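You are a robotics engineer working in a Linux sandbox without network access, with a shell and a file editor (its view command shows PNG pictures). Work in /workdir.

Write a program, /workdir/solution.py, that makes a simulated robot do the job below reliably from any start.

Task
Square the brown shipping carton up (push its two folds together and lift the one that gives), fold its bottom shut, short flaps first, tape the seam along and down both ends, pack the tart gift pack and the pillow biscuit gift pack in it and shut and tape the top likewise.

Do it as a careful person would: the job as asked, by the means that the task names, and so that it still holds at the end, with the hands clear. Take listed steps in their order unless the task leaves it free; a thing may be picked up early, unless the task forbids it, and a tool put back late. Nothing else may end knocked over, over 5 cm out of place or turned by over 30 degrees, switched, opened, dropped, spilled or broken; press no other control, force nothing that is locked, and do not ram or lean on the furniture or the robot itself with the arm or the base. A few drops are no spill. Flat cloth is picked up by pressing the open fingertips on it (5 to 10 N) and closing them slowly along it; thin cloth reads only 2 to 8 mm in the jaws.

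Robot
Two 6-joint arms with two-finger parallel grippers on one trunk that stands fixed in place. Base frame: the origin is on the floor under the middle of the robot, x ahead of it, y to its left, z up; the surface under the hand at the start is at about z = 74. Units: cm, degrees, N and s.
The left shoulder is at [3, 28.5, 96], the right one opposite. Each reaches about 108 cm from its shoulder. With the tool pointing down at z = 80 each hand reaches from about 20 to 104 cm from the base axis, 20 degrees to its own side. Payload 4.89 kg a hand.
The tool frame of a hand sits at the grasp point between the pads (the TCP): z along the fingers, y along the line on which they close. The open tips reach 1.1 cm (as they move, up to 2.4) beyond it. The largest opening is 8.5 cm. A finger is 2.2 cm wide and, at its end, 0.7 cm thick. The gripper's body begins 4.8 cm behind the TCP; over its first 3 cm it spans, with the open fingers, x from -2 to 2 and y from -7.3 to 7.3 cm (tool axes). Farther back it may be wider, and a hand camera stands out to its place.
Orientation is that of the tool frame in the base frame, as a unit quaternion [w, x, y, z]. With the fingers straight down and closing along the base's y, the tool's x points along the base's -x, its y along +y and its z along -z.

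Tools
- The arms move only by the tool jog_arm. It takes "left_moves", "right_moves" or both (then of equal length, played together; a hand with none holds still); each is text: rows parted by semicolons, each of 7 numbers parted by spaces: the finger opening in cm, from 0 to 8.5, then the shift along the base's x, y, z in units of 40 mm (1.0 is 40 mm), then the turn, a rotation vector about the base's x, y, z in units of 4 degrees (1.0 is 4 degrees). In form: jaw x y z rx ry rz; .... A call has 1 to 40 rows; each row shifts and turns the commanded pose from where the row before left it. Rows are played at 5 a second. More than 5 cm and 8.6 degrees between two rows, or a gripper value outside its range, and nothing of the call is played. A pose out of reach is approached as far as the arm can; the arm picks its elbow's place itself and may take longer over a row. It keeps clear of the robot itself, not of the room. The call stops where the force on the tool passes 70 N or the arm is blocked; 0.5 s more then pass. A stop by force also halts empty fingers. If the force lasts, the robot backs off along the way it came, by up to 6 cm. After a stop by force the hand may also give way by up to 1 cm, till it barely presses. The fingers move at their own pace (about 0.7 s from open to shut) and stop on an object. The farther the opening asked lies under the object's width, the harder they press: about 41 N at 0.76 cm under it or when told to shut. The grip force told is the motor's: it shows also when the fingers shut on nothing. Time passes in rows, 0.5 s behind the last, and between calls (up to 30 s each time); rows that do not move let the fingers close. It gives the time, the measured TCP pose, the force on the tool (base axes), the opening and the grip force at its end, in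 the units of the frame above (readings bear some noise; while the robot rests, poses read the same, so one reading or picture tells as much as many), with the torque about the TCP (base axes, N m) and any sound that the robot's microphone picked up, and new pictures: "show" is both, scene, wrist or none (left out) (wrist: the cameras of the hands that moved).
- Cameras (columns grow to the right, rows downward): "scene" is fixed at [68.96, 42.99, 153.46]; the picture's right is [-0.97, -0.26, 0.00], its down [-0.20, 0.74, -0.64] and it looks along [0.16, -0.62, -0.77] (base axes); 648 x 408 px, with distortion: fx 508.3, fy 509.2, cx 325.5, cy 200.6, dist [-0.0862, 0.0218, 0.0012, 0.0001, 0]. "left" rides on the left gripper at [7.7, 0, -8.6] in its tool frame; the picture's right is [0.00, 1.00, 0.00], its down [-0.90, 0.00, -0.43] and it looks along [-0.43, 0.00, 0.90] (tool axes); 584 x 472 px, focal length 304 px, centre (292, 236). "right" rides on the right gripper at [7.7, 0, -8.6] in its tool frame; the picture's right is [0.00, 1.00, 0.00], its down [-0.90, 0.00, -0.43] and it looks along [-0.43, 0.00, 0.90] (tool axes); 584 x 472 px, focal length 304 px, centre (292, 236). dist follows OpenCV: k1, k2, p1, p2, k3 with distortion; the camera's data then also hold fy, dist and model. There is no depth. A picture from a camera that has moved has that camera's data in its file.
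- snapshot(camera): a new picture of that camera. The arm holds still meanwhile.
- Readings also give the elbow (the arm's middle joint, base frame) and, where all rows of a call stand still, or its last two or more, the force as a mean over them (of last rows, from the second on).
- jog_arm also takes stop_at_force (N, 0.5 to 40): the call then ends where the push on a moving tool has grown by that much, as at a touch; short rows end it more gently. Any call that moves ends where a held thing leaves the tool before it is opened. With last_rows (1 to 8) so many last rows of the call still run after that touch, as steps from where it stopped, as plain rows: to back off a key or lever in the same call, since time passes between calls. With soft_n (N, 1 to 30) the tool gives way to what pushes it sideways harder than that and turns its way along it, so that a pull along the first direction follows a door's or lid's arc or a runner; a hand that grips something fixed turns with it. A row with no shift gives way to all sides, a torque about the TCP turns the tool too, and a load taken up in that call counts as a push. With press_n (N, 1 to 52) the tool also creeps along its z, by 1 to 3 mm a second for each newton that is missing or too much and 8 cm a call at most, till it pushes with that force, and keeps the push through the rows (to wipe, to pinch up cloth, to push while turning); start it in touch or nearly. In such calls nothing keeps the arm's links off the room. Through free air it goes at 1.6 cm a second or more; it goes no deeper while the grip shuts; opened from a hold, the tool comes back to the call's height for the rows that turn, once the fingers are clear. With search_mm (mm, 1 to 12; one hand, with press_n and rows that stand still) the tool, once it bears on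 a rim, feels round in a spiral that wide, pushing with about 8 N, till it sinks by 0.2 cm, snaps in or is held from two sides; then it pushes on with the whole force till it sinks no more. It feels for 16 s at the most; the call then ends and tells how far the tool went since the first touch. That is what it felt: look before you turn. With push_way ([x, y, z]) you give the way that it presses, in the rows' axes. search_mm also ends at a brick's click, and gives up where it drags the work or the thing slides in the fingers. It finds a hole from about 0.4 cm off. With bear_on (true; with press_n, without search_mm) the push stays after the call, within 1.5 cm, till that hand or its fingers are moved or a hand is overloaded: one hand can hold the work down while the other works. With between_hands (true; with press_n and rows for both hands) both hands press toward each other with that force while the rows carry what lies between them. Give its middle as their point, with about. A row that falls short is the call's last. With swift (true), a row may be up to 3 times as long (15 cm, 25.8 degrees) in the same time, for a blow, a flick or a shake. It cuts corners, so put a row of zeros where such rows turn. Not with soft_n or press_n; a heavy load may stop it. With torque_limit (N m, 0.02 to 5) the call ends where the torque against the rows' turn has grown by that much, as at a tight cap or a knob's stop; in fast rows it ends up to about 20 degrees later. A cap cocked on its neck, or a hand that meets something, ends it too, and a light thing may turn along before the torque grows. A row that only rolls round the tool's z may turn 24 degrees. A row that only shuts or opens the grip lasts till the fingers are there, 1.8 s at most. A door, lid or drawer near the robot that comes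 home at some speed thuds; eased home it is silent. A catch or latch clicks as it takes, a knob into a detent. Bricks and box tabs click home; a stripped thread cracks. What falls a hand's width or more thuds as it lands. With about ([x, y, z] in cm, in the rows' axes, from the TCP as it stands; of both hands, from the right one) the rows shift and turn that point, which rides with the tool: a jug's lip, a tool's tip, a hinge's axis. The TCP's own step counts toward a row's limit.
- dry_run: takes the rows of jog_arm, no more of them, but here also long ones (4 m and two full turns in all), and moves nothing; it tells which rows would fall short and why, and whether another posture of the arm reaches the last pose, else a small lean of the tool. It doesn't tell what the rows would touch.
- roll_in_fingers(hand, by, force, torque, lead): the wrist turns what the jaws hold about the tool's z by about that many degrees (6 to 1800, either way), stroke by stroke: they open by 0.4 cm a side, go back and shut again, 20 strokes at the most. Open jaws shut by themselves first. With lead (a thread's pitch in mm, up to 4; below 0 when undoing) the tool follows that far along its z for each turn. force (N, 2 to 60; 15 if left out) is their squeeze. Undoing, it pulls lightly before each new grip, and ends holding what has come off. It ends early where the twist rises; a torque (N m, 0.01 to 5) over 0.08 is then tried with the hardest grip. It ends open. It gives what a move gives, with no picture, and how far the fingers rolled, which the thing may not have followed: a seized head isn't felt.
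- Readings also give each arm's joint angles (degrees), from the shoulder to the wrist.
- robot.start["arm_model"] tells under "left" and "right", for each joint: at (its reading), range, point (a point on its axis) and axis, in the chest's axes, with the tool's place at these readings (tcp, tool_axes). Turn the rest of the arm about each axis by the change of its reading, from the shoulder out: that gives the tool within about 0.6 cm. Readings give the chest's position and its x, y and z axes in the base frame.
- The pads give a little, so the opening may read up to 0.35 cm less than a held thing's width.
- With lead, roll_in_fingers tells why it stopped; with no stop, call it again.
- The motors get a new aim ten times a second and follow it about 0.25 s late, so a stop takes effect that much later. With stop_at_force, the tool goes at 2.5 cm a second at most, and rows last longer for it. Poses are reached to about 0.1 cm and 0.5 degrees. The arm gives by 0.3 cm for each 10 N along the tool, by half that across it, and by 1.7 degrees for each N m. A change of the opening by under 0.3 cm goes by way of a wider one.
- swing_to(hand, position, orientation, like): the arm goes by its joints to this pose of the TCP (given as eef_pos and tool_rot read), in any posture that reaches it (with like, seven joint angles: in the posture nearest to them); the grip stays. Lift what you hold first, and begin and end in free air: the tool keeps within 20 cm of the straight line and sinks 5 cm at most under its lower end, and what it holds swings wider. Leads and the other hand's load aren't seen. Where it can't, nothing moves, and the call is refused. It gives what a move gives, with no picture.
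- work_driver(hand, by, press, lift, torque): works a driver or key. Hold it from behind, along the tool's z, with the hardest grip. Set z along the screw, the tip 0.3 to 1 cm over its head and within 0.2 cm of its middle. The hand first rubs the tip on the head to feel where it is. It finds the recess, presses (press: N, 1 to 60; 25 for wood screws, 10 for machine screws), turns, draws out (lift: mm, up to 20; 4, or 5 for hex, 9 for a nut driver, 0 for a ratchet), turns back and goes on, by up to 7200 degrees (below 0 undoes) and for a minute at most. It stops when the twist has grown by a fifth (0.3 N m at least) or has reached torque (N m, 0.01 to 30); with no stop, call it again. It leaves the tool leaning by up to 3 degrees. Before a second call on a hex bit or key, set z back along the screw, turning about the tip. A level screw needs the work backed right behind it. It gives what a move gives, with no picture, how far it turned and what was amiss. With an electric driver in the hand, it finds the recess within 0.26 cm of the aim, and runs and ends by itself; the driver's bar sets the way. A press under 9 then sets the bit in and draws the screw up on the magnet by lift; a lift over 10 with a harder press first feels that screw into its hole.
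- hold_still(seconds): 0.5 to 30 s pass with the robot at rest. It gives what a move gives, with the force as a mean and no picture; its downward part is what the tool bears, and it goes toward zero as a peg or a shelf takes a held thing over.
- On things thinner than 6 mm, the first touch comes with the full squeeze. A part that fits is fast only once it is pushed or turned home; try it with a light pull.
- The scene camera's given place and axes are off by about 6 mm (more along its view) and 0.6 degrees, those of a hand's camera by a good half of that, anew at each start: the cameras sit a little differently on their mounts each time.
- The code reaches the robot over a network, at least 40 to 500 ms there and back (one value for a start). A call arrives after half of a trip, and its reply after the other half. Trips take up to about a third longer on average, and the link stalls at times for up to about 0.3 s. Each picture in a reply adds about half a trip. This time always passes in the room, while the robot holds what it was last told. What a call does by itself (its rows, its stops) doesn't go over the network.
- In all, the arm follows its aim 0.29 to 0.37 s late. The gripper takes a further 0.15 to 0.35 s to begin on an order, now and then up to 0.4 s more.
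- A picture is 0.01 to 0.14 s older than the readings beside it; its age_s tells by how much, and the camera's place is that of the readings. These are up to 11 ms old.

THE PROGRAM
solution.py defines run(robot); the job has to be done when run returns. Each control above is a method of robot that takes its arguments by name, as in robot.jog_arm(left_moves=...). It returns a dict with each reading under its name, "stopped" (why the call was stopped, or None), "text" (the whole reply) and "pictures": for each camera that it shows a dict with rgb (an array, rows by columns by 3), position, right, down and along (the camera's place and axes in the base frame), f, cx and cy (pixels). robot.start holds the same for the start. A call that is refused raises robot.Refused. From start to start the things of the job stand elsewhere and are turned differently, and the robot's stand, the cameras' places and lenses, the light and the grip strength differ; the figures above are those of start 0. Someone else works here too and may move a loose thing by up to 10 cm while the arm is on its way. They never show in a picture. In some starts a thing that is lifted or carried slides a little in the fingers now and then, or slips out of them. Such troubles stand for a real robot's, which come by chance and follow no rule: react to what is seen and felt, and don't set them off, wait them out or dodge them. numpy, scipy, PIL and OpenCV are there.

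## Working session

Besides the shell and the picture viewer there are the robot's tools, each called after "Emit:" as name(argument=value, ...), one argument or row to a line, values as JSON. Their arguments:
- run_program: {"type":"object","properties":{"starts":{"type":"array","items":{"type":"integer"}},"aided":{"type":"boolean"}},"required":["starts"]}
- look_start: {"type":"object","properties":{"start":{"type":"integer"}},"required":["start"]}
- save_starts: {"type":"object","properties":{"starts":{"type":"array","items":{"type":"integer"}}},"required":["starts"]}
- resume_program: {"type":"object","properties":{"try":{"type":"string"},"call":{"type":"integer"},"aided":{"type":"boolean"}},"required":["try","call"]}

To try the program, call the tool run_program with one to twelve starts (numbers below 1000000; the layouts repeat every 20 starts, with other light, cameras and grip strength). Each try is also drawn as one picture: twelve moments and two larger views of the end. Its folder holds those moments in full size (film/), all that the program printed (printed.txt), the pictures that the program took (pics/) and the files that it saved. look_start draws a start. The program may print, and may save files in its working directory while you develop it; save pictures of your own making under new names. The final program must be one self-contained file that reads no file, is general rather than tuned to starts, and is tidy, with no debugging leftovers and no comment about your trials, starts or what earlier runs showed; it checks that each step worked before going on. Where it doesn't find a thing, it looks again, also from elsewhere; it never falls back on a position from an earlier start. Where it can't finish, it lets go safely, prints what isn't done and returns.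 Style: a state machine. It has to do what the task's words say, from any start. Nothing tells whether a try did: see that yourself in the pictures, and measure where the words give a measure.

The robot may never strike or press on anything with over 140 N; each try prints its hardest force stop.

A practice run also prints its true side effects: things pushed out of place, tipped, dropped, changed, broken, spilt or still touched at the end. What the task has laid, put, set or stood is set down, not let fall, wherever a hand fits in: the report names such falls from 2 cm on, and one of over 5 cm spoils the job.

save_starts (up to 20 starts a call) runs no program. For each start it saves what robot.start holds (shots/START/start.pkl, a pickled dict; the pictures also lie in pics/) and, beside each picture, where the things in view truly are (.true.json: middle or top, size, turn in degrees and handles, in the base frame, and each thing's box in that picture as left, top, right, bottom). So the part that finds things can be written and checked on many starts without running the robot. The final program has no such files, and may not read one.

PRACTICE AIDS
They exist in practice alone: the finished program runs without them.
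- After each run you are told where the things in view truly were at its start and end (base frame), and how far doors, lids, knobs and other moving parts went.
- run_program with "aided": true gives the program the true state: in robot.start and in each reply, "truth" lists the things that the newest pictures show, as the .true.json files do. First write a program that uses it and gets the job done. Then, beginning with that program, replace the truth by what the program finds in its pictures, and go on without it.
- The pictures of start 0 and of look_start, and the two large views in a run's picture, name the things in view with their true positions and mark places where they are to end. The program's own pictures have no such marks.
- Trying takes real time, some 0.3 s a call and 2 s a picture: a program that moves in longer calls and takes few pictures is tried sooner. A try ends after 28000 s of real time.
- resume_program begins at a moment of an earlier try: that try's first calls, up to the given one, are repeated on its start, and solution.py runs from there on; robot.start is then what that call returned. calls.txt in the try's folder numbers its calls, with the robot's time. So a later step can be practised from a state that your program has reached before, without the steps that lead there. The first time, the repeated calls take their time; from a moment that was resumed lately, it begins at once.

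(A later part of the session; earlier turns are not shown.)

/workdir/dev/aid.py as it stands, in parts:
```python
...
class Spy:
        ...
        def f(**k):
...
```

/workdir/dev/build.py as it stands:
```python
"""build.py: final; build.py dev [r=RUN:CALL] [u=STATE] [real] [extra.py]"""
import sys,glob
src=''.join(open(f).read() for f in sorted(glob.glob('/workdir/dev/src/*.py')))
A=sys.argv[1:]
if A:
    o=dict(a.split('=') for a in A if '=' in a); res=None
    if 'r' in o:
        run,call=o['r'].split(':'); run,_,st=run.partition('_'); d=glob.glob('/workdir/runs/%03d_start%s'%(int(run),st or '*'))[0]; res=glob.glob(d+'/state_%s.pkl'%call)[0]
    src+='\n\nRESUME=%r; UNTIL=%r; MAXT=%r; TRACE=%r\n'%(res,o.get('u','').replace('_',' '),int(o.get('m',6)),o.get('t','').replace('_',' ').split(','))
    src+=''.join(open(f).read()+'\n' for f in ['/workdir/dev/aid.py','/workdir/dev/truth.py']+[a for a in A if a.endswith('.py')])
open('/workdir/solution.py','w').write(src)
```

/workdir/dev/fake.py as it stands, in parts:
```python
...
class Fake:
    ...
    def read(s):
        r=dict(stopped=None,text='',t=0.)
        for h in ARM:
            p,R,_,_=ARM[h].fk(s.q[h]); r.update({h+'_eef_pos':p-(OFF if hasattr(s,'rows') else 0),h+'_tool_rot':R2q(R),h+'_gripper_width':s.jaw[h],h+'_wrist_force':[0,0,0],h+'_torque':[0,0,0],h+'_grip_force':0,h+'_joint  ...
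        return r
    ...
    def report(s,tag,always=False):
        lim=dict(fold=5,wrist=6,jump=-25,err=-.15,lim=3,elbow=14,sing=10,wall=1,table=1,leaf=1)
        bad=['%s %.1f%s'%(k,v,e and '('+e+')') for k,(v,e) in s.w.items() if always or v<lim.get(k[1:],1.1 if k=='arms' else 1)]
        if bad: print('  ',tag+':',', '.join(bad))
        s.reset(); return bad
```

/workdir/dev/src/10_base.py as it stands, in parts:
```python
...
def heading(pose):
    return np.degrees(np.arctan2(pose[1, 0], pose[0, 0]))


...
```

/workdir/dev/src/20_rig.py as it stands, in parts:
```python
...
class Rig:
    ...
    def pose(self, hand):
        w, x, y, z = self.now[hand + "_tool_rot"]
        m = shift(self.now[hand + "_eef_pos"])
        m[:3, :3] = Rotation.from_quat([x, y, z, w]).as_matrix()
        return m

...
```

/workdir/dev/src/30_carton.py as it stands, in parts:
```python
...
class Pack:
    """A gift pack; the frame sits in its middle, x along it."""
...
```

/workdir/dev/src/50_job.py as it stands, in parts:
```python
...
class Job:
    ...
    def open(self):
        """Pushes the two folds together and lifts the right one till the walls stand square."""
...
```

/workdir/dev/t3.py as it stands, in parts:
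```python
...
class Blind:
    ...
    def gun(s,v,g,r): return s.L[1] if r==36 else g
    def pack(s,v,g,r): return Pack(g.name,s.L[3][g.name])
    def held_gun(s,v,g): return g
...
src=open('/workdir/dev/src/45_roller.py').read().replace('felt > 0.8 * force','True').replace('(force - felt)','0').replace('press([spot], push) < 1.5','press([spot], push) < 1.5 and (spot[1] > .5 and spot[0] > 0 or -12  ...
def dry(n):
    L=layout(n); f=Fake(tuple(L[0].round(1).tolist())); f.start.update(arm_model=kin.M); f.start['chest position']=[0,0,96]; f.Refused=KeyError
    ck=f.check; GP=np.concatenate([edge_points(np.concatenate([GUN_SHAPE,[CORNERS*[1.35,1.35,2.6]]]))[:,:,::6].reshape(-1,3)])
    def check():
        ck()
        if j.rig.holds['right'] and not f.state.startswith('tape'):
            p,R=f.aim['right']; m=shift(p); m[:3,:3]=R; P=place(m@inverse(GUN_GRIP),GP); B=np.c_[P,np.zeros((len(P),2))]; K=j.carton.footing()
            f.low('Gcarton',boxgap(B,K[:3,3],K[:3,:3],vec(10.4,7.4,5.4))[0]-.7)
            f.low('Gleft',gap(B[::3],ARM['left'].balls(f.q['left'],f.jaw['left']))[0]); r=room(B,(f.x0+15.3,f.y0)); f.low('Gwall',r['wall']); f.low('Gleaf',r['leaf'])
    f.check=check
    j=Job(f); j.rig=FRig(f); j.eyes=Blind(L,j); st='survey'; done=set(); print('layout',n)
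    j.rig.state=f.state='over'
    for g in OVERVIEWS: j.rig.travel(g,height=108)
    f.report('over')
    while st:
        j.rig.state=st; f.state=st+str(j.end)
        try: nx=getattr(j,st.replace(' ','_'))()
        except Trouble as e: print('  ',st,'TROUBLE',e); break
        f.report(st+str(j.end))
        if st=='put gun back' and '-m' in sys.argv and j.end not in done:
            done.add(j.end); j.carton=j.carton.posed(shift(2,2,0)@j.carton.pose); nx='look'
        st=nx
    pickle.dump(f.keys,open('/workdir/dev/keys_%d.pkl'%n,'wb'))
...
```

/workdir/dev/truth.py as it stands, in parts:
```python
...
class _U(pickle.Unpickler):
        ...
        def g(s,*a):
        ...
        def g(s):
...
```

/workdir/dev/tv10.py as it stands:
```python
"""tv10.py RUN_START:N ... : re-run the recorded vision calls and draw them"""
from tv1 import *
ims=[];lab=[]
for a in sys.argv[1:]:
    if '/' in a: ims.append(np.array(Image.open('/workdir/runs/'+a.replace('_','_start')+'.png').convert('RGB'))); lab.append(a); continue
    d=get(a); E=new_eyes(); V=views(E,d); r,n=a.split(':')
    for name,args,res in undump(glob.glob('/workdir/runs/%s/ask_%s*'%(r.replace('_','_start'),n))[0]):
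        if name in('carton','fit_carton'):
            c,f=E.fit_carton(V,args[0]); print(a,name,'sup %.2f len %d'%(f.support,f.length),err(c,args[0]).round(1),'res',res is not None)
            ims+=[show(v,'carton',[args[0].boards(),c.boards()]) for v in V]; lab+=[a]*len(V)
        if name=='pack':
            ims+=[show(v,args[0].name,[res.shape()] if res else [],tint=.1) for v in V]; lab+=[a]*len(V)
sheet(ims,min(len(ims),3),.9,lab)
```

```bash
ps aux | grep t3.py | head -3; cat /tmp/a.txt /tmp/b.txt | cut -c1-150 | head -30; kill -- -$(cat /tmp/bash_jobs.1000/8958716a5478/pid); cat /workdir/dev/fake.py
```

```text
agent     8687  0.0  0.0   4320  2608 ?        S    04:29   0:00 grep t3.py
layout 1
   stand0: Rtable 0.8
   take pack1: Lleaf 0.8
layout 3
layout 16
layout 19
   stand0: Rtable 0.8
   take pack1: Lleaf 0.5
"""offline kinematic stand-in: reach, joint limits, gaps to wall/table/leaflet/other arm"""
import sys,glob; sys.path.insert(0,'/workdir/dev')
import kin
from kin import ARM,gap,boxgap,room
import numpy as np
from lib import R2q,Rot
def load(*files):
    G={}
    for f in sorted(glob.glob('/workdir/dev/src/*.py'))+['/workdir/dev/aid.py']+list(files): exec(compile(open(f).read(),f,'exec'),G)
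    return G
import os; OFF=np.array(eval(os.environ.get('OFF','0,0,0')),float)
STANDS=[(64,-54.5),(64,-44.5),(49,-39.5),(49,-54.5),(59,-39.5)]
class Fake:
    class Refused(Exception): pass
    def __init__(s,stand,q=None):
        s.x0,s.y0=stand; s.q=q or {h:ARM[h].q0.copy() for h in ARM}; s.jaw={h:8.5 for h in ARM}; s.aim={h:ARM[h].fk(s.q[h])[:2] for h in ARM}; s.reset(); s.start=s.read(); s.boxes={}; s.rows=0; s.keys=[]
    def reset(s): s.w={}
    def low(s,k,v,extra=''):
        if k not in s.w or v<s.w[k][0]: s.w[k]=(v,extra)
    def read(s):
        r=dict(stopped=None,text='',t=0.)
        for h in ARM:
            p,R,_,_=ARM[h].fk(s.q[h]); r.update({h+'_eef_pos':p-(OFF if hasattr(s,'rows') else 0),h+'_tool_rot':R2q(R),h+'_gripper_width':s.jaw[h],h+'_wrist_force':[0,0,0],h+'_torque':[0,0,0],h+'_grip_force':0,h+'_joint angles':list(np.insert(s.q[h],2,0))})
        return r
    def jog_arm(s,left_moves=None,right_moves=None,**k):
        M={h:[np.array(l.split(),float) for l in m.split(';')] for h,m in(('left',left_moves),('right',right_moves)) if m}
        for i in range(len(next(iter(M.values())))):
            s.rows+=1
            for h in M:
                v=M[h][i]; p,R=s.aim[h]; s.aim[h]=(p+4*v[1:4],Rot.from_rotvec(np.radians(4*v[4:])).as_matrix()@R); s.jaw[h]=v[0]
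                q,e=ARM[h].ik(s.aim[h][0]+OFF,s.aim[h][1],s.q[h]); H=h[0].upper(); s.low(H+'jump',-np.abs(q-s.q[h]).max()); s.q[h]=q
                s.low(H+'err',-e); m=np.minimum(q-ARM[h].lim[:,0],ARM[h].lim[:,1]-q); m[2]=min(m[2]+10,99); s.low(H+'lim',m.min(),'j%d'%(m.argmin()+1)); s.low(H+'elbow',q[2]); s.low(H+'fold',160-q[2]); s.low(H+'wrist',148-q[4]); s.low(H+'sing',abs(q[4]))
            if i%2==0 or i==len(M[h])-1: s.check()
            if i%3==2 or i==len(M[h])-1: s.keys.append((getattr(s,'state',''),dict(s.aim),dict(s.jaw)))
        return s.read()
    def check(s):
        B={h:ARM[h].balls(s.q[h],s.jaw[h]) for h in ARM}; g=gap(B['left'],B['right']); s.low('arms',g[0],'%d/%d'%g[1:])
        for h in ARM:
            for k,v in room(B[h],(s.x0+15.3,s.y0)).items(): s.low(h[0].upper()+k,v)
            for k,(c,R,half,parts) in s.boxes.items():
                v,n=boxgap(B[h][np.isin(B[h][:,4],parts)],c,R,half); s.low(h[0].upper()+k,v,'p%d'%n)
    def hold_still(s,**k): return s.read()
    def report(s,tag,always=False):
        lim=dict(fold=5,wrist=6,jump=-25,err=-.15,lim=3,elbow=14,sing=10,wall=1,table=1,leaf=1)
        bad=['%s %.1f%s'%(k,v,e and '('+e+')') for k,(v,e) in s.w.items() if always or v<lim.get(k[1:],1.1 if k=='arms' else 1)]
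        if bad: print('  ',tag+':',', '.join(bad))
        s.reset(); return bad
```

```bash
cd /workdir/dev; python3 - <<'EOF'
s=open('t3.py').read()
s=s.replace("def pack(s,v,g,r): return Pack(g.name,s.L[3][g.name])","def pack(s,v,g,r): return Pack(g.name,s.L[3][g.name]) if r==40 else g")
s=s.replace("    while st:\n","    for _ in range(70):\n        if not st: break\n        if st=='bring pack': print('   bring',fmt0(next(iter(j.packs.values()))))\n")
s=s.replace("        f.report(st+str(j.end))\n","        f.report(st+str(j.end))\n        if st=='bring pack': print('     to',fmt0(next(iter(j.packs.values()))))\n")
s=s.replace("def dry(n):","fmt0=lambda p:(p.name,p.pose[:2,3].round().tolist(),round(heading(p.pose)))\ndef dry(n):")
open('t3.py','w').write(s)
EOF
export OMP_NUM_THREADS=1; (timeout 500 python3 -u t3.py 0 4 5 13 2 6 7 8 > /tmp/a.txt 2>&1 & timeout 500 python3 -u t3.py 9 10 11 12 14 15 17 18 > /tmp/b.txt 2>&1; wait); cat /tmp/a.txt /tmp/b.txt | cut -c1-150 | head -90
```

```text
layout 0
   bring ('pillow', [94.0, 1.0], -11)
     to ('pillow', [81.0, 5.0], 180)
layout 4
   bring ('pillow', [98.0, 5.0], 177)
   bring pack1: Lleaf -0.2
     to ('pillow', [81.0, 10.0], 180)
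layout 5
layout 13
   stand0: Rtable 0.8
   bring ('pillow', [96.0, 4.0], 25)
   bring pack1: Lleaf -1.5
     to ('pillow', [76.0, 5.0], 30)
layout 2
   stand0: Rtable 0.7
layout 6
   stand0: Rtable 0.7
   take pack1: Lleaf -0.8
layout 7
   stand0: Rtable 0.7
   take pack1: Lleaf -1.1
layout 8
   stand0: Rtable 0.7
layout 9
   bring ('pillow', [97.0, 6.0], 119)
   bring pack1: Lleaf -0.8
     to ('pillow', [81.0, 5.0], -60)
layout 10
layout 11
   stand0: Rtable 0.7
   take pack1: Lleaf -2.1
layout 12
   stand0: Rtable 0.8
   take pack1: Lleaf 0.9
layout 14
layout 15
   stand0: Rtable 0.7
   take pack1: Lleaf -0.6
layout 17
   stand0: Rtable 0.8
layout 18
   stand0: Rtable 0.7
   take pack1: Lleaf -1.5
```

```bash
cd /workdir/dev; python3 build.py dev m=8; python3 -m py_compile ../solution.py
```

```text
(no output)
```

Emit:
run_program(
  starts=[82,84,80,89,93],
  aided=true,
)

```text
start 82: the program ran to its end; ended at 851 s after 303 calls; force stops 0; side effects: none; picture: runs/044_start82/film.png
truly, at the start (base frame, cm): brown shipping carton middle [65.5, -19.4, 74.2], turned -90.0 degrees; tart gift pack middle [59.0, -0.4, 75.9], turned 1.0 degrees; brown shipping carton inside top [61.0, -19.4, 81.3], turned -90.0 degrees; pillow biscuit gift pack middle [77.1, -0.5, 75.9], turned -107.0 degrees; brown shipping carton back bottom flap middle [56.9, -33.4, 75.1], turned to 0.0 degrees (shut 90.0, open 0.0); brown shipping carton back wall middle [65.5, -33.4, 75.1], turned to 178.0 degrees (shut 90.0, open 0.0); brown shipping carton back top flap middle [74.1, -33.4, 75.1], turned to 0.0 degrees (shut 90.0, open 0.0); brown shipping carton front bottom flap middle [56.9, -19.4, 74.2], turned to 0.0 degrees (shut 90.0, open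 0.0); blue tape gun middle [64.3, -54.5, 76.9], turned 2.0 degrees; brown shipping carton left bottom flap middle [57.3, -16.4, 74.8], turned to 0.0 degrees (shut 90.0, open 0.0); brown shipping carton left wall middle [65.5, -16.4, 74.8], turned to 2.0 degrees (shut 90.0, open 0.0); brown shipping carton front top flap middle [74.1, -19.4, 74.2], turned to 0.0 degrees (shut 90.0, open 0.0); brown shipping carton left top flap middle [73.7, -16.4, 74.8], turned to 0.0 degrees (shut 90.0, open 0.0); carton leaflet middle [99.9, -26.4, 87.3], turned -90.0 degrees
truly, at the end (base frame, cm): brown shipping carton middle [63.1, -27.8, 79.2], turned 150.0 degrees; brown shipping carton left top flap middle [72.3, -24.8, 83.9], turned to 89.9 degrees (shut 90.0, open 0.0); brown shipping carton left wall middle [75.4, -26.5, 79.2], turned to 89.3 degrees (shut 90.0, open 0.0); brown shipping carton right top flap middle [60.8, -18.3, 83.9], turned to 89.9 degrees (shut 90.0, open 0.0); brown shipping carton front top flap middle [64.8, -24.7, 84.3], turned to 90.3 degrees (shut 90.0, open 0.0); brown shipping carton back top flap middle [68.2, -18.4, 84.3], turned to 90.3 degrees (shut 90.0, open 0.0); carton leaflet middle [99.9, -26.4, 87.3], turned -90.0 degrees; brown shipping carton right wall middle [57.7, -16.5, 79.2], turned to 89.3 degrees (shut 90.0, open 0.0); brown shipping carton back wall middle [70.0, -15.3, 79.2], turned to 90.7 degrees (shut 90.0, open 0.0); blue tape gun middle [65.1, -54.8, 76.9], turned -8.0 degrees
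truly, parts that move: brown shipping carton back bottom flap turns from 90 (shut) to 0 (open) degrees: 0 at the start, -0.3 to 90.3 on the way, 90 at the end; brown shipping carton back wall turns from 90 (shut) to 0 (open) degrees: 178 at the start, 45 to 178 on the way, 90.7 at the end; brown shipping carton back top flap turns from 90 (shut) to 0 (open) degrees: 0 at the start, -53.7 to 90.3 on the way, 90.3 at the end; brown shipping carton front bottom flap turns from 90 (shut) to 0 (open) degrees: 0 at the start, 0 to 90.3 on the way, 90 at the end; brown shipping carton left bottom flap turns from 90 (shut) to 0 (open) degrees: 0 at the start, -28 to 142.2 on the way, 89.7 at the end; brown shipping carton left wall turns from 90 (shut) to 0 (open) degrees: 2 at the start, 2 to 135 on the way, 89.3 at the end; brown shipping carton front top flap turns from 90 (shut) to 0 (open) degrees: 0 at the start, -54.8 to 90.3 on the way, 90.3 at the end; brown shipping carton left top flap turns from 90 (shut) to 0 (open) degrees: 0 at the start, 0 to 137 on the way, 89.9 at the end
  !128  heard: snap
?208 fit_carton K[ 65.2 -22.   79.2] y174 z-1.00 a88 [[90, 90, 90, 90], [0, 0, 4, -27]] sup [0.95] err [-0. -0. -0.] 0.1 a0 f31 1s
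?248 gun [ 75.9 -61.6  76.9] y-10.1 sup [0.64] err [-0.9 -0.   0. ] 0s
  !288  heard: snap
The carton is packed and taped shut.

start 84: the program ran to its end; ended at 891 s after 249 calls; force stops 0; side effects: none; picture: runs/044_start84/film.png
truly, at the start (base frame, cm): brown shipping carton middle [78.2, -9.6, 74.2], turned -92.0 degrees; tart gift pack middle [80.6, 12.1, 75.9], turned 10.0 degrees; brown shipping carton inside top [73.7, -9.5, 81.3], turned -92.0 degrees; pillow biscuit gift pack middle [97.6, 5.2, 75.9], turned 177.0 degrees; brown shipping carton back bottom flap middle [69.1, -23.3, 75.1], turned to 0.0 degrees (shut 90.0, open 0.0); brown shipping carton back wall middle [77.8, -23.6, 75.1], turned to 178.0 degrees (shut 90.0, open 0.0); brown shipping carton front bottom flap middle [69.5, -9.3, 74.2], turned to 0.0 degrees (shut 90.0, open 0.0); blue tape gun middle [79.3, -44.5, 76.9], turned 2.0 degrees; brown shipping carton left bottom flap middle [70.0, -6.3, 74.8], turned to 0.0 degrees (shut 90.0, open 0.0); brown shipping carton back top flap middle [86.4, -23.8, 75.1], turned to 0.0 degrees (shut 90.0, open 0.0); brown shipping carton left wall middle [78.2, -6.6, 74.8], turned to 2.0 degrees (shut 90.0, open 0.0); brown shipping carton front top flap middle [86.8, -9.8, 74.2], turned to 0.0 degrees (shut 90.0, open 0.0)
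truly, at the end (base frame, cm): brown shipping carton middle [65.2, -16.5, 74.2], turned -9.0 degrees; tart gift pack middle [80.6, 12.1, 75.9], turned 10.0 degrees; brown shipping carton inside top [64.6, -20.9, 81.3], turned -9.0 degrees; pillow biscuit gift pack middle [97.6, 5.2, 75.9], turned 177.0 degrees; brown shipping carton back wall middle [65.8, -16.6, 88.5], turned to 92.5 degrees (shut 90.0, open 0.0); brown shipping carton back bottom flap middle [65.0, -21.6, 85.0], turned to 90.0 degrees (shut 90.0, open 0.0); brown shipping carton back top flap middle [67.1, -8.1, 88.6], turned to -0.7 degrees (shut 90.0, open 0.0); brown shipping carton left bottom flap middle [58.3, -20.2, 81.2], turned to 90.0 degrees (shut 90.0, open 0.0); brown shipping carton left wall middle [55.5, -15.0, 81.4], turned to 87.5 degrees (shut 90.0, open 0.0); brown shipping carton front bottom flap middle [64.5, -21.5, 77.7], turned to 90.3 degrees (shut 90.0, open 0.0); brown shipping carton right wall middle [75.6, -18.1, 81.4], turned to 87.5 degrees (shut 90.0, open 0.0); brown shipping carton left top flap middle [56.7, -6.8, 81.4], turned to 0.0 degrees (shut 90.0, open 0.0); brown shipping carton right top flap middle [76.9, -10.0, 81.3], turned to -0.2 degrees (shut 90.0, open 0.0)
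truly, parts that move: brown shipping carton back bottom flap turns from 90 (shut) to 0 (open) degrees: 0 at the start, -1.5 to 90.3 on the way, 90 at the end; brown shipping carton back wall turns from 90 (shut) to 0 (open) degrees: 178 at the start, 45 to 178 on the way, 92.5 at the end; brown shipping carton front bottom flap turns from 90 (shut) to 0 (open) degrees: 0 at the start, -1.5 to 90.3 on the way, 90.3 at the end; brown shipping carton left bottom flap turns from 90 (shut) to 0 (open) degrees: 0 at the start, -24.2 to 143.2 on the way, 90 at the end; brown shipping carton back top flap turns from 90 (shut) to 0 (open) degrees: 0 at the start, -1.3 to 2.7 on the way, -0.7 at the end; brown shipping carton left wall turns from 90 (shut) to 0 (open) degrees: 2 at the start, 2 to 135 on the way, 87.5 at the end; brown shipping carton front top flap turns from 90 (shut) to 0 (open) degrees: 0 at the start, -0.3 to 26.4 on the way, 20 at the end; brown shipping carton left top flap turns from 90 (shut) to 0 (open) degrees: 0 at the start, 0 to 0 on the way, 0 at the end
  0.  -6.9] 180.0 a5 f84 1s
?168 fit_carton K[ 67.9 -14.   79.2] y167 z-1.00 a93 [[90, 90, 90, 90], [0, 85, 3, -1]] sup [0.49] err [ 0.1  0.  -6.9] 180.0 a6 f84 1s
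?174 carton None sup [0.44 0.49 0.56 0.3  0.27 0.6 ]  16s
?177 carton K[ 65.7 -14.2  79.2] y171 z-1.00 a90 [[90, 90, 90, 90], [0, 85, 24, 0]] sup [0.64 0.64 0.5  0.31 0.29 0.69] err [ 0.2  2.4 -2.1] 179.8 a2 f85 39s
?180 fit_carton K[ 65.3 -14.1  79.2] y171 z-1.00 a88 [[90, 90, 90, 90], [0, 85, 24, 0]] sup [0.29] err [-0.2  2.4 -2.1] 179.8 a0 f85 1s
@180 spread: the carton is no longer where it was seen
?188 carton None sup [0.55 0.57 0.57 0.3  0.29 0.61]  14s
?191 carton K[ 65.7 -14.2  79.2] y171 z-1.00 a90 [[90, 90, 90, 90], [0, 85, 24, 0]] sup [0.68 0.68 0.52 0.32 0.31 0.72] err [ 0.2  2.4 -2.1] 179.7 a2 f85 38s
?194 fit_carton K[ 65.4 -14.1  79.2] y171 z-1.00 a88 [[90, 90, 90, 90], [0, 85, 24, 0]] sup [0.3] err [-0.2  2.4 -2.1] 179.8 a0 f85 1s
@194 spread: the carton is no longer where it was seen
?202 carton None sup [0.58 0.62 0.57 0.27 0.29 0.57]  15s
?205 carton K[ 65.7 -14.2  79.2] y171 z-1.00 a90 [[90, 90, 90, 90], [0, 85, 24, 0]] sup [0.69 0.68 0.53 0.3  0.28 0.7 ] err [ 0.1  2.4 -2.1] 179.6 a2 f85 38s
?208 fit_carton K[ 65.4 -14.1  79.2] y171 z-1.00 a88 [[90, 90, 90, 90], [0, 85, 24, 0]] sup [0.29] err [-0.2  2.4 -2.1] 179.9 a1 f85 1s
@208 spread: the carton is no longer where it was seen
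?216 carton None sup [0.55 0.57 0.58 0.31 0.25 0.58]  15s
?219 carton K[ 65.7 -14.1  79.2] y171 z-1.00 a90 [[90, 90, 90, 90], [0, 85, 24, 0]] sup [0.67 0.67 0.52 0.34 0.28 0.7 ] err [ 0.2  2.4 -2.1] 179.7 a2 f85 36s
?222 fit_carton K[ 65.3 -14.1  79.2] y171 z-1.00 a88 [[90, 90, 90, 90], [0, 85, 24, 0]] sup [0.29] err [-0.2  2.4 -2.1] 179.8 a0 f85 1s
@222 spread: the carton is no longer where it was seen
?230 carton None sup [0.6  0.59 0.58 0.29 0.28 0.57]  14s
?233 carton K[ 65.7 -14.2  79.2] y171 z-1.00 a90 [[90, 90, 90, 90], [0, 85, 24, 0]] sup [0.66 0.67 0.51 0.33 0.3  0.68] err [ 0.2  2.4 -2.1] 179.7 a2 f85 36s
?236 fit_carton K[ 65.3 -14.1  79.2] y171 z-1.00 a88 [[90, 90, 90, 90], [0, 85, 24, 0]] sup [0.28] err [-0.3  2.4 -2.1] 179.7 a0 f85 1s
@236 spread: the carton is no longer where it was seen
?244 carton None sup [0.58 0.6  0.56 0.3  0.28 0.58]  14s
?247 carton K[ 65.7 -14.2  79.2] y171 z-1.00 a90 [[90, 90, 90, 90], [0, 85, 24, 0]] sup [0.68 0.68 0.53 0.34 0.31 0.7 ] err [ 0.2  2.4 -2.1] 179.7 a2 f85 35s
Not done: packing the tart pack, packing the pillow pack, shutting and taping the top

start 80: the program ran to its end; ended at 660 s after 229 calls; force stops 0; side effects: none; picture: runs/044_start80/film.png
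truly, at the start (base frame, cm): brown shipping carton middle [89.2, -16.5, 74.2], turned -124.0 degrees; tart gift pack middle [71.5, 0.3, 75.9], turned 172.0 degrees; brown shipping carton inside top [85.5, -14.0, 81.3], turned -124.0 degrees; pillow biscuit gift pack middle [93.7, 0.8, 75.9], turned -11.0 degrees; brown shipping carton right bottom flap middle [72.9, -26.0, 74.4], turned to -0.0 degrees (shut 90.0, open 0.0); brown shipping carton back bottom flap middle [74.2, -23.3, 75.1], turned to 0.0 degrees (shut 90.0, open 0.0); brown shipping carton right wall middle [79.7, -30.6, 74.4], turned to 2.0 degrees (shut 90.0, open 0.0); brown shipping carton back wall middle [81.4, -28.1, 75.1], turned to 178.0 degrees (shut 90.0, open 0.0); blue tape gun middle [79.4, -49.5, 76.9], turned 2.0 degrees; brown shipping carton back top flap middle [88.6, -32.9, 75.1], turned to 0.0 degrees (shut 90.0, open 0.0); brown shipping carton front bottom flap middle [82.1, -11.7, 74.2], turned to 0.0 degrees (shut 90.0, open 0.0); brown shipping carton left bottom flap middle [84.1, -9.4, 74.8], turned to 0.0 degrees (shut 90.0, open 0.0)
truly, at the end (base frame, cm): brown shipping carton middle [48.8, -1.6, 5.7], turned -119.0 degrees; tart gift pack middle [66.3, 1.7, 75.9], turned 145.0 degrees; brown shipping carton inside top [42.7, 1.8, 1.0], turned -119.0 degrees; pillow biscuit gift pack middle [93.7, 0.8, 75.9], turned -11.0 degrees
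truly, parts that move: brown shipping carton right bottom flap turns from 90 (shut) to 0 (open) degrees: -0 at the start, -2.8 to 141.1 on the way, 90 at the end; brown shipping carton back bottom flap turns from 90 (shut) to 0 (open) degrees: 0 at the start, -0.7 to 90.3 on the way, 90.3 at the end; brown shipping carton right wall turns from 90 (shut) to 0 (open) degrees: 2 at the start, 2 to 135 on the way, 90.2 at the end; brown shipping carton back wall turns from 90 (shut) to 0 (open) degrees: 178 at the start, 45 to 178 on the way, 89.8 at the end; brown shipping carton back top flap turns from 90 (shut) to 0 (open) degrees: 0 at the start, 0 to 1.7 on the way, 0.8 at the end; brown shipping carton front bottom flap turns from 90 (shut) to 0 (open) degrees: 0 at the start, -0.6 to 90.3 on the way, 90.3 at the end; brown shipping carton left bottom flap turns from 90 (shut) to 0 (open) degrees: 0 at the start, -26.7 to 142.3 on the way, 90 at the end; brown shipping carton left wall turns from 90 (shut) to 0 (open) degrees: 2 at the start, 2 to 135 on the way, 90.2 at the end
meet the other arm; short by 0.8 cm and 1.0 degrees) | right hand out of reach, approached as far as the arm can: row 19 (row 19: the arm would meet the other arm; 
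  !190 stopped in row 1 (left hand): the arm was blocked (arm near the other arm); the commanded pose is now the meas left hand out of reach, approached as far as the arm can: row 1 (row 1: the arm would meet the other arm; short by 1.0 cm and 1.0 degrees) | r
@190 stand: a move was stopped in row 1 (left hand): the arm was blocked (arm near the other arm)
  !195  right hand out of reach, approached as far as the arm can: row 2 (row 2: the arm would meet the other arm; short by 0.5 cm and 0.0 degrees)
?198 carton None sup [0.01 0.03 0.04 0.03 0.03 0.02]  13s
  !202  left hand out of reach, approached as far as the arm can: row 19 (row 19: the arm would meet the other arm; short by 1.0 cm and 1.0 degrees) | right hand out of reach, approached as far as the arm can: row 19 (row 19: the arm would meet the other arm; 
  !203 stopped in row 1 (left hand): the arm was blocked (arm near the other arm); the commanded pose is now the meas left hand out of reach, approached as far as the arm can: row 1 (row 1: the arm would meet the other arm; short by 1.0 cm and 1.0 degrees) | r
@203 stand: a move was stopped in row 1 (left hand): the arm was blocked (arm near the other arm)
  !208  right hand out of reach, approached as far as the arm can: row 2 (row 2: the arm would meet the other arm; short by 0.4 cm and 0.0 degrees)
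?211 carton None sup [0.02 0.04 0.02 0.13 0.03 0.03]  13s
  !215  left hand out of reach, approached as far as the arm can: row 19 (row 19: the arm would meet the other arm; short by 0.6 cm and 1.0 degrees) | right hand out of reach, approached as far as the arm can: row 19 (row 19: the arm would meet the other arm; 
  !216 stopped in row 1 (left hand): the arm was blocked (arm near the other arm); the commanded pose is now the meas left hand out of reach, approached as far as the arm can: row 1 (row 1: the arm would meet the other arm; short by 0.9 cm and 1.0 degrees) | r
@216 stand: a move was stopped in row 1 (left hand): the arm was blocked (arm near the other arm)
  !221  right hand out of reach, approached as far as the arm can: row 2 (row 2: the arm would meet the other arm; short by 0.6 cm and 0.0 degrees)
?224 carton None sup [0.01 0.03 0.02 0.08 0.04 0.04]  13s
Not done: shutting and taping the bottom, packing the tart pack, packing the pillow pack, shutting and taping the top

start 89: the program ran to its end; ended at 913 s after 330 calls; force stops 0; side effects: none; picture: runs/044_start89/film.png
truly, at the start (base frame, cm): brown shipping carton middle [82.0, -13.8, 74.2], turned -81.0 degrees; tart gift pack middle [75.3, 7.1, 75.9], turned -178.0 degrees; brown shipping carton inside top [77.6, -14.5, 81.3], turned -81.0 degrees; pillow biscuit gift pack middle [96.7, 6.0, 75.9], turned 119.0 degrees; brown shipping carton back bottom flap middle [75.7, -29.0, 75.1], turned to 0.0 degrees (shut 90.0, open 0.0); brown shipping carton front bottom flap middle [73.5, -15.2, 74.2], turned to 0.0 degrees (shut 90.0, open 0.0); brown shipping carton back wall middle [84.2, -27.6, 75.1], turned to 178.0 degrees (shut 90.0, open 0.0); brown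 shipping carton left bottom flap middle [73.4, -12.1, 74.8], turned to 0.0 degrees (shut 90.0, open 0.0); blue tape gun middle [79.3, -49.5, 76.9], turned 2.0 degrees; brown shipping carton left wall middle [81.6, -10.8, 74.8], turned to 2.0 degrees (shut 90.0, open 0.0); brown shipping carton back top flap middle [92.8, -26.2, 75.1], turned to 0.0 degrees (shut 90.0, open 0.0); brown shipping carton front top flap middle [90.6, -12.4, 74.2], turned to 0.0 degrees (shut 90.0, open 0.0); brown shipping carton left top flap middle [89.7, -9.5, 74.8], turned to 0.0 degrees (shut 90.0, open 0.0)
truly, at the end (base frame, cm): brown shipping carton middle [68.5, -22.4, 79.2], turned 146.0 degrees; brown shipping carton left top flap middle [77.9, -20.1, 83.9], turned to 89.5 degrees (shut 90.0, open 0.0); brown shipping carton left wall middle [80.9, -22.1, 79.2], turned to 89.2 degrees (shut 90.0, open 0.0); brown shipping carton right top flap middle [67.0, -12.6, 83.9], turned to 89.5 degrees (shut 90.0, open 0.0); brown shipping carton front top flap middle [70.5, -19.4, 84.5], turned to 86.8 degrees (shut 90.0, open 0.0); brown shipping carton back top flap middle [74.4, -13.3, 84.5], turned to 86.8 degrees (shut 90.0, open 0.0); brown shipping carton right wall middle [64.0, -10.6, 79.2], turned to 89.2 degrees (shut 90.0, open 0.0); blue tape gun middle [79.5, -50.0, 76.9], turned -9.0 degrees; brown shipping carton back wall middle [76.4, -10.4, 79.2], turned to 90.8 degrees (shut 90.0, open 0.0); carton leaflet middle [115.1, -28.2, 87.3], turned -91.0 degrees
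truly, parts that move: brown shipping carton back bottom flap turns from 90 (shut) to 0 (open) degrees: 0 at the start, -0.1 to 90.3 on the way, 90 at the end; brown shipping carton front bottom flap turns from 90 (shut) to 0 (open) degrees: 0 at the start, 0 to 90.3 on the way, 90 at the end; brown shipping carton back wall turns from 90 (shut) to 0 (open) degrees: 178 at the start, 45 to 178 on the way, 90.8 at the end; brown shipping carton left bottom flap turns from 90 (shut) to 0 (open) degrees: 0 at the start, -26.9 to 142.1 on the way, 89.7 at the end; brown shipping carton left wall turns from 90 (shut) to 0 (open) degrees: 2 at the start, 2 to 135 on the way, 89.2 at the end; brown shipping carton back top flap turns from 90 (shut) to 0 (open) degrees: 0 at the start, -52.2 to 88.9 on the way, 86.8 at the end; brown shipping carton front top flap turns from 90 (shut) to 0 (open) degrees: 0 at the start, -55.3 to 90.3 on the way, 86.8 at the end; brown shipping carton left top flap turns from 90 (shut) to 0 (open) degrees: 0 at the start, 0 to 136.8 on the way, 89.5 at the end
  !131  heard: snap
  !170 stopped in row 4 (right hand): the held thing left the tool; the commanded pose is now the measured one 
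  !315  heard: snap
The carton is packed and taped shut.

start 93: the program ran to its end; ended at 921 s after 310 calls; force stops 0; side effects: none; picture: runs/044_start93/film.png
truly, at the start (base frame, cm): brown shipping carton middle [72.4, -16.4, 74.2], turned -84.0 degrees; tart gift pack middle [70.9, 6.0, 75.9], turned 141.0 degrees; brown shipping carton inside top [68.0, -16.9, 81.3], turned -84.0 degrees; pillow biscuit gift pack middle [95.9, 4.2, 75.9], turned 25.0 degrees; brown shipping carton back bottom flap middle [65.2, -31.2, 75.1], turned to 0.0 degrees (shut 90.0, open 0.0); brown shipping carton back wall middle [73.8, -30.3, 75.1], turned to 178.0 degrees (shut 90.0, open 0.0); brown shipping carton front bottom flap middle [63.8, -17.3, 74.2], turned to 0.0 degrees (shut 90.0, open 0.0); brown shipping carton left bottom flap middle [63.9, -14.2, 74.8], turned to 0.0 degrees (shut 90.0, open 0.0); brown shipping carton left wall middle [72.1, -13.4, 74.8], turned to 2.0 degrees (shut 90.0, open 0.0); brown shipping carton back top flap middle [82.4, -29.5, 75.1], turned to 0.0 degrees (shut 90.0, open 0.0); blue tape gun middle [74.3, -49.5, 76.9], turned 2.0 degrees; brown shipping carton front top flap middle [81.0, -15.5, 74.2], turned to 0.0 degrees (shut 90.0, open 0.0); brown shipping carton left top flap middle [80.3, -12.6, 74.8], turned to 0.0 degrees (shut 90.0, open 0.0)
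truly, at the end (base frame, cm): brown shipping carton middle [64.6, -22.3, 79.2], turned 151.0 degrees; brown shipping carton left top flap middle [73.8, -19.2, 83.9], turned to 90.0 degrees (shut 90.0, open 0.0); brown shipping carton left wall middle [76.9, -20.9, 79.2], turned to 89.4 degrees (shut 90.0, open 0.0); brown shipping carton right top flap middle [62.2, -12.8, 83.9], turned to 90.0 degrees (shut 90.0, open 0.0); brown shipping carton front top flap middle [66.3, -19.2, 84.3], turned to 90.2 degrees (shut 90.0, open 0.0); brown shipping carton back top flap middle [69.7, -12.8, 84.3], turned to 90.3 degrees (shut 90.0, open 0.0); brown shipping carton right wall middle [59.1, -11.1, 79.2], turned to 89.4 degrees (shut 90.0, open 0.0); blue tape gun middle [74.6, -49.7, 76.9], turned -9.0 degrees; brown shipping carton back wall middle [71.4, -9.7, 79.2], turned to 90.6 degrees (shut 90.0, open 0.0); carton leaflet middle [107.1, -29.7, 87.3], turned -104.0 degrees
truly, parts that move: brown shipping carton back bottom flap turns from 90 (shut) to 0 (open) degrees: 0 at the start, -0.1 to 90.3 on the way, 90 at the end; brown shipping carton back wall turns from 90 (shut) to 0 (open) degrees: 178 at the start, 45 to 178 on the way, 90.6 at the end; brown shipping carton front bottom flap turns from 90 (shut) to 0 (open) degrees: 0 at the start, 0 to 90.3 on the way, 90 at the end; brown shipping carton left bottom flap turns from 90 (shut) to 0 (open) degrees: 0 at the start, -26.6 to 143 on the way, 89.7 at the end; brown shipping carton left wall turns from 90 (shut) to 0 (open) degrees: 2 at the start, 2 to 135 on the way, 89.4 at the end; brown shipping carton back top flap turns from 90 (shut) to 0 (open) degrees: 0 at the start, -54.3 to 90.3 on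 the way, 90.3 at the end; brown shipping carton front top flap turns from 90 (shut) to 0 (open) degrees: 0 at the start, -54.1 to 90.3 on the way, 90.2 at the end; brown shipping carton left top flap turns from 90 (shut) to 0 (open) degrees: 0 at the start, 0 to 136 on the way, 90 at the end
  !124  heard: snap
  !246  left hand out of reach, approached as far as the arm can: row 1 (row 1: the arm can't take that pose from this posture; short by 0.0 cm and 3.0 degrees)
  !268  heard: snap, rip
  !294  heard: snap, rip
  !295  heard: snap
The carton is packed and taped shut.
```

```bash
cd /workdir/runs; echo 84; sed -n '/== put gun back/,/@180/p' 044_start84/log.txt | cut -c1-190 | head -32; echo 80; sed -n '/== fold long/,/@190/p' 044_start80/log.txt | grep -v "^roll" | cut -c1-210 | head -50
```

```text
84
== put gun back @125 t357
== find gun @132 t383
#134 gun [ 92.7 -52.   76.9] y-8.5 sup [0.76] err [ 0.2 -0.4  0. ] 0s
== look @134 t386
#137 carton K[ 72.6 -11.1  86.2] y-32 z1.00 a88 [[90, 90, 90, 90], [0, 0, 0, 0]] sup [0.9] err [0.1 0.1 0.1] 0.1 a1 f-1 1s
== check seam @137 t391
#140 tape_shown {'far end': 0.24, 'near end': 0.5, 'seam': 0.74} sup []  0s
== look @140 t396
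#143 carton K[ 72.6 -11.1  86.2] y-32 z1.00 a88 [[90, 90, 90, 90], [0, 0, 0, 0]] sup [0.92 0.92 0.9  0.73] err [0.1 0.1 0.1] 0.1 a1 f-1 3s
== turn over @143 t401
#146 fit_carton K[ 72.5 -11.1  86.2] y-32 z1.00 a86 [[90, 90, 90, 90], [0, 0, 0, 0]] sup [0.87] err [-0.   0.1  0.1] 0.2 a-1 f-1 1s
  !150 stopped in row 5 (right hand): the held thing left the tool; the commanded pose is now the measured one 
== look @153 t427
?156 carton K[ 68.6 -12.2  79.2] y166 z-1.00 a92 [[90, 90, 90, 90], [0, 85, 0, 0]] sup [0.37 0.35 0.91 0.36 0.44 0.89] err [ 0.2  0.1 -6.9] 180.0 a4 f85 13s
== spread @156 t430
?159 fit_carton K[ 68.5 -12.2  79.2] y167 z-1.00 a93 [[90, 90, 90, 90], [0, 85, 0, 0]] sup [0.58] err [ 0.1  0.1 -6.9] 180.0 a5 f-1 1s
== look @162 t460
?165 carton K[ 67.9 -14.   79.2] y167 z-1.00 a92 [[90, 90, 90, 90], [0, 85, 3, -1]] sup [0.72] err [ 0.1  0.  -6.9] 180.0 a5 f84 1s
== spread @165 t463
?168 fit_carton K[ 67.9 -14.   79.2] y167 z-1.00 a93 [[90, 90, 90, 90], [0, 85, 3, -1]] sup [0.49] err [ 0.1  0.  -6.9] 180.0 a6 f84 1s
== look @171 t480
?174 carton None sup [0.44 0.49 0.56 0.3  0.27 0.6 ]  16s
?177 carton K[ 65.7 -14.2  79.2] y171 z-1.00 a90 [[90, 90, 90, 90], [0, 85, 24, 0]] sup [0.64 0.64 0.5  0.31 0.29 0.69] err [ 0.2  2.4 -2.1] 179.8 a2 f85 39s
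== spread @177 t503
?180 fit_carton K[ 65.3 -14.1  79.2] y171 z-1.00 a88 [[90, 90, 90, 90], [0, 85, 24, 0]] sup [0.29] err [-0.2  2.4 -2.1] 179.8 a0 f85 1s
#180  t=538 L p[66.3 -9.1 97.4] F[0.4 0.8 0.2] T[-0.04  0.01  0.01] w0.01 R p[ 64.8 -18.7  97.2] F[-0.8  0.  -0.5] T[-0.03  0.02 -0.01] w0.00
spread: the carton is no longer where it was seen
== recover @181 t538
== look @185 t552
?188 carton None sup [0.55 0.57 0.57 0.3  0.29 0.61]  14s
?191 carton K[ 65.7 -14.2  79.2] y171 z-1.00 a90 [[90, 90, 90, 90], [0, 85, 24, 0]] sup [0.68 0.68 0.52 0.32 0.31 0.72] err [ 0.2  2.4 -2.1] 179.7 a2 f85 38s
== spread @191 t574
80
== fold long @79 t212
#81 fit_carton K[ 70.3 -17.2  86.2] y-25 z1.00 a92 [[85, 85, 0, 0], [0, 0, 0, 0]] sup [0.9] err [0.2 0.2 0.1] 0.5 a0 f-1 0s
#86 carton K[ 71.9 -16.4  86.2] y-37 z1.00 a91 [[85, 85, 0, 0], [0, 0, 0, 0]] sup [0.96] err [0.2 0.  0. ] 0.2 a1 f-1 1s
#94 carton K[ 72.2 -15.9  86.2] y-36 z1.00 a90 [[90, 90, 90, 90], [0, 0, 0, 0]] sup [0.97] err [0.2 0.1 0.1] 0.3 a0 f2 1s
== find gun @94 t249
#96 gun [ 93.5 -54.4  76.9] y2.1 sup [0.7] err [-0.  -0.5  0. ] 0s
== take gun @96 t255
#98 gun [ 93.6 -54.3  76.9] y2.3 sup [0.7] err [ 0.1 -0.4  0. ] 0s
== aim roller @101 t270
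#104 held_gun [ 75.5 -17.8  95. ] y56.7 sup [] err [ 0.  -0.2  0.1] 0s
== tape far end @104 t279
== tape seam @118 t310
  !122  heard: snap, thud, thud
#133  t=344 L p[74.4 -9.4 93.2] F[-0.1 -0.5  0. ] T[-0.04  0.01  0.  ] w4.60 R p[ 74.  -17.1 111. ] F[-0.5  0.7 -4. ] T[ 0.07  0.08 -0.01] w2.21
tape seam: the roller does not meet the carton
== recover @134 t344
== put gun back @136 t349
== find gun @141 t369
#143 gun [ 92.9 -57.6  76.9] y-8.6 sup [0.76] err [ 0.  -0.4  0. ] 0s
== look @143 t372
?146 carton None sup [0.03 0.16 0.13 0.33 0.12 0.18]  13s
#149 carton K[56.7 31.9 79.3] y-120 z0.00 a45 [[0, 0, 0, 0], [0, 0, 0, 0]] sup [0.04 0.   0.87 0.78 0.75 0.5 ]  28s
== stand @149 t393
  !150  left hand out of reach, approached as far as the arm can: row 19 (row 19: the arm would meet the other arm; short by 1.2 cm and 1.0 degrees) | right hand out of reach, approached as far as the arm can: 
  !151 stopped in row 1 (left hand): the arm was blocked (arm near the other arm); the commanded pose is now the meas left hand out of reach, approached as far as the arm can: row 1 (row 1: the arm would meet t
#151  t=428 L p[51.5 42.3 98.6] F[ 0.9  0.  -0.1] T[-0.01 -0.01  0.02] w4.57 R p[41.3 21.5 98.8] F[-1.   0.2  0. ] T[-0.02  0.03  0.01] w4.66
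stand: a move was stopped in row 1 (left hand): the arm was blocked (arm near the other arm)
== recover @152 t428
  !156  right hand out of reach, approached as far as the arm can: row 3 (row 3: the arm would meet the other arm; short by 1.0 cm and 0.0 degrees)
== look @156 t438
?159 carton None sup [0.02 0.04 0.02 0.04 0.05 0.05]  13s
#162 carton K[56.8 32.  79.3] y-121 z0.00 a45 [[0, 0, 0, 0], [0, 0, 0, 0]] sup [0.76]  1s
== stand @162 t460
  !163  left hand out of reach, approached as far as the arm can: row 19 (row 19: the arm would meet the other arm; short by 1.2 cm and 1.0 degrees) | right hand out of reach, approached as far as the arm can: 
  !164 stopped in row 1 (left hand): the arm was blocked (arm near the other arm); the commanded pose is now the meas left hand out of reach, approached as far as the arm can: row 1 (row 1: the arm would meet t
#164  t=467 L p[51.7 42.3 98.5] F[-0.5 -0.1  0. ] T[-0.03 -0.01 -0.01] w4.60 R p[41.4 21.3 98.9] F[ 0.1 -0.4 -0.5] T[0.01 0.02 0.03] w4.67
stand: a move was stopped in row 1 (left hand): the arm was blocked (arm near the other arm)
== recover @165 t467
  !169  right hand out of reach, approached as far as the arm can: row 3 (row 3: the arm would meet the other arm; short by 0.9 cm and 0.0 degrees)
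== look @169 t476
?172 carton None sup [0.01 0.04 0.06 0.06 0.02 0.03]  14s
#175 carton K[56.6 32.  79.3] y-120 z0.00 a45 [[0, 0, 0, 0], [0, 0, 0, 0]] sup [0.74]  1s
== stand @175 t500
  !176  left hand out of reach, approached as far as the arm can: row 19 (row 19: the arm would meet the other arm; short by 0.9 cm and 1.0 degrees) | right hand out of reach, approached as far as the arm can: 
  !177 stopped in row 1 (left hand): the arm was blocked (arm near the other arm); the commanded pose is now the meas left hand out of reach, approached as far as the arm can: row 1 (row 1: the arm would meet t
#177  t=507 L p[51.4 42.6 98.3] F[-0.7  0.5  0.7] T[0.   0.02 0.05] w4.62 R p[41.3 21.2 98.8] F[-0.8 -0.1  0.5] T[-0.03  0.03 -0.02] w4.63
stand: a move was stopped in row 1 (left hand): the arm was blocked (arm near the other arm)
== recover @178 t507
  !182  right hand out of reach, approached as far as the arm can: row 2 (row 2: the arm would meet the other arm; short by 0.4 cm and 0.0 degrees)
== look @182 t516
```

```bash
cd /workdir/runs; sed -n '/== tape far end/,/== recover/p' 044_start80/log.txt | cut -c1-130 | head -26; echo; sed -n '/== tape seam/,/== tape near/p' 043_start80/log.txt | cut -c1-130 | head -10; sed -n '119,124p' 044_start80/calls.txt | cut -c1-200; ls 044_start80/film 044_start80/pics | head -30; cd ../dev; export OMP_NUM_THREADS=1; python3 tv10.py 044_84:156 044_80:149
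```

```text
== tape far end @104 t279
roll [ 11.7  -4.8 -30. ] [-1.8 -0.3 -0.2] [0.8 0.  0. ]  2.19 T0.50
roll [ 11.7  -4.8 -30. ] [-5.1 -0.3 -0.5] [0.42 0.   0.  ]  rip 2.19 T0.89
roll [ 11.7  -3.  -30. ] [-4.7 -0.2  0.3] [0.37 0.   0.  ]  rip 2.19 T0.91
roll [ 11.7  -1.1 -30. ] [-4.9 -0.1  0.1] [0.29 0.   0.  ]  rip 2.19 T0.96
roll [ 11.7  -0.3 -30. ] [-5.2 -0.5  0.4] [0.22 0.   0.  ]  2.19 T1.01
roll [ 11.7   0.2 -30. ] [-5.2 -0.1 -0.4] [0.22 0.   0.  ]  2.19 T0.95
roll [ 11.7   0.6 -30. ] [-2.2 -0.4 -2.5] [0.22 0.   0.  ]  rip 2.19 T0.20
roll [ 11.7   1.  -30. ] [-0.4  0.  -0.4] [0.22 0.   0.  ]  2.19 T0.11
roll [  9.9   1.4 -10. ] [-2.4  0.1 -4.7] [0.22 0.   0.25]  2.19 T0.34
roll [  9.9   1.4 -10. ] [-3.5  0.1 -4.4] [0.22 0.   0.12]  2.19 T0.34
roll [  9.9   1.4 -10. ] [-4.4 -0.3 -6. ] [ 0.22  0.   -0.01]  2.19 T0.45
roll [  9.9   1.4 -10. ] [-4.1  0.1 -7.8] [ 0.22  0.   -0.08]  2.19 T0.34
== tape seam @118 t310
roll [ 7.5  1.4 -8.5] [-11.8  -0.1 -11.2] [ 0.22  0.   -0.07]  2.21 T1.79
roll [ 5.   1.4 -6. ] [-9.6 -0.1 -7.7] [0.22 0.   0.09]  2.21 T1.61
roll [ 2.5  1.4 -3.5] [-10.9  -0.8  -7.4] [0.22 0.   0.09]  2.3 T2.02
  !122  heard: snap, thud, thud
roll [-1.   1.4  0. ] [ 0.1 -0.4 -0.1] [0.22 0.   0.09]  2.21 T0.12
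roll [-1.   1.4  0. ] [-0.3 -0.1  0. ] [ 0.22  0.   -0.12]  2.21 T0.08
roll [-1.   1.4  0. ] [-0.  -0.2  0. ] [ 0.22  0.   -0.33]  2.21 T0.13
roll [-1.   1.4  0. ] [-0.1 -0.2 -0.2] [ 0.22  0.   -0.54]  2.21 T0.03
roll [-1.   1.4  0. ] [ 0. -0. -0.] [ 0.22  0.   -0.74]  2.21 T0.10
roll [-1.   1.4  0. ] [-0.1 -0.  -0.2] [ 0.22  0.   -0.96]  2.21 T0.07
roll [-1.   1.4  0. ] [-0.1 -0.  -0.2] [ 0.22  0.   -1.16]  2.21 T0.13
roll [-1.   1.4  0. ] [-0.4 -0.  -0.1] [ 0.22  0.   -1.37]  2.21 T0.08

== tape seam @109 t292
roll [ 7.5  1.4 -8.5] [-1.   0.4 -7.2] [-0.3   0.   -0.04]  rip 2.21 T0.30
roll [ 5.   1.4 -6. ] [-0.9  0.3 -7.3] [-0.3   0.   -0.05]  rip 2.21 T0.26
roll [ 2.5  1.4 -3.5] [-1.   0.1 -8.5] [-0.3   0.   -0.05]  rip, rip 2.21 T0.24
roll [-1.   1.4  0. ] [-0.5  0.8 -7.2] [-0.3   0.   -0.02]  rip, rip 2.21 T0.19
roll [-4.   1.4 24.8] [-0.9  0.2 -7.8] [-0.3   0.   -0.03]  rip, rip 2.21 T0.44
roll [-6.5  1.4 45.4] [-1.1  0.4 -7.1] [-0.3   0.   -0.01]  rip 2.21 T0.76
roll [-9.   1.4 66. ] [-0.2 -0.1 -7.6] [-0.3   0.   -0.04]  rip, rip 2.21 T1.06
== tape near end @118 t330
== tape seam @290 t797
119 312.6 s jog_arm
120 315.9 s jog_arm
121 319.3 s jog_arm
122 323.4 s jog_arm
123 325.7 s jog_arm
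124 329.9 s jog_arm
044_start80/film:
00_0s.png
01_35s.png
02_70s.png
03_95s.png
04_144s.png
05_184s.png
06_277s.png
07_344s.png
08_460s.png
09_540s.png
10_624s.png
11_660s.png

044_start80/pics:
000_left.json
000_left.png
000_right.json
000_right.png
000_scene.json
000_scene.png
002_left.json
002_left.png
003_right.json
003_right.png
006_left.json
006_left.png
007_right.json
007_right.png
010_left.json
044_84:156 carton sup 0.36 len 2269 [ 2.1 -0.4 -0.2 -9.   1.3  0.   0.   0.   0.   0.   0.   0.   0. ] res True
044_80:149 carton sup 0.05 len 1536 [ 1.9  1.1  0.  -4.  -0.1  0.   0.   0.   0.   0.   0.   0.   0. ] res True
```

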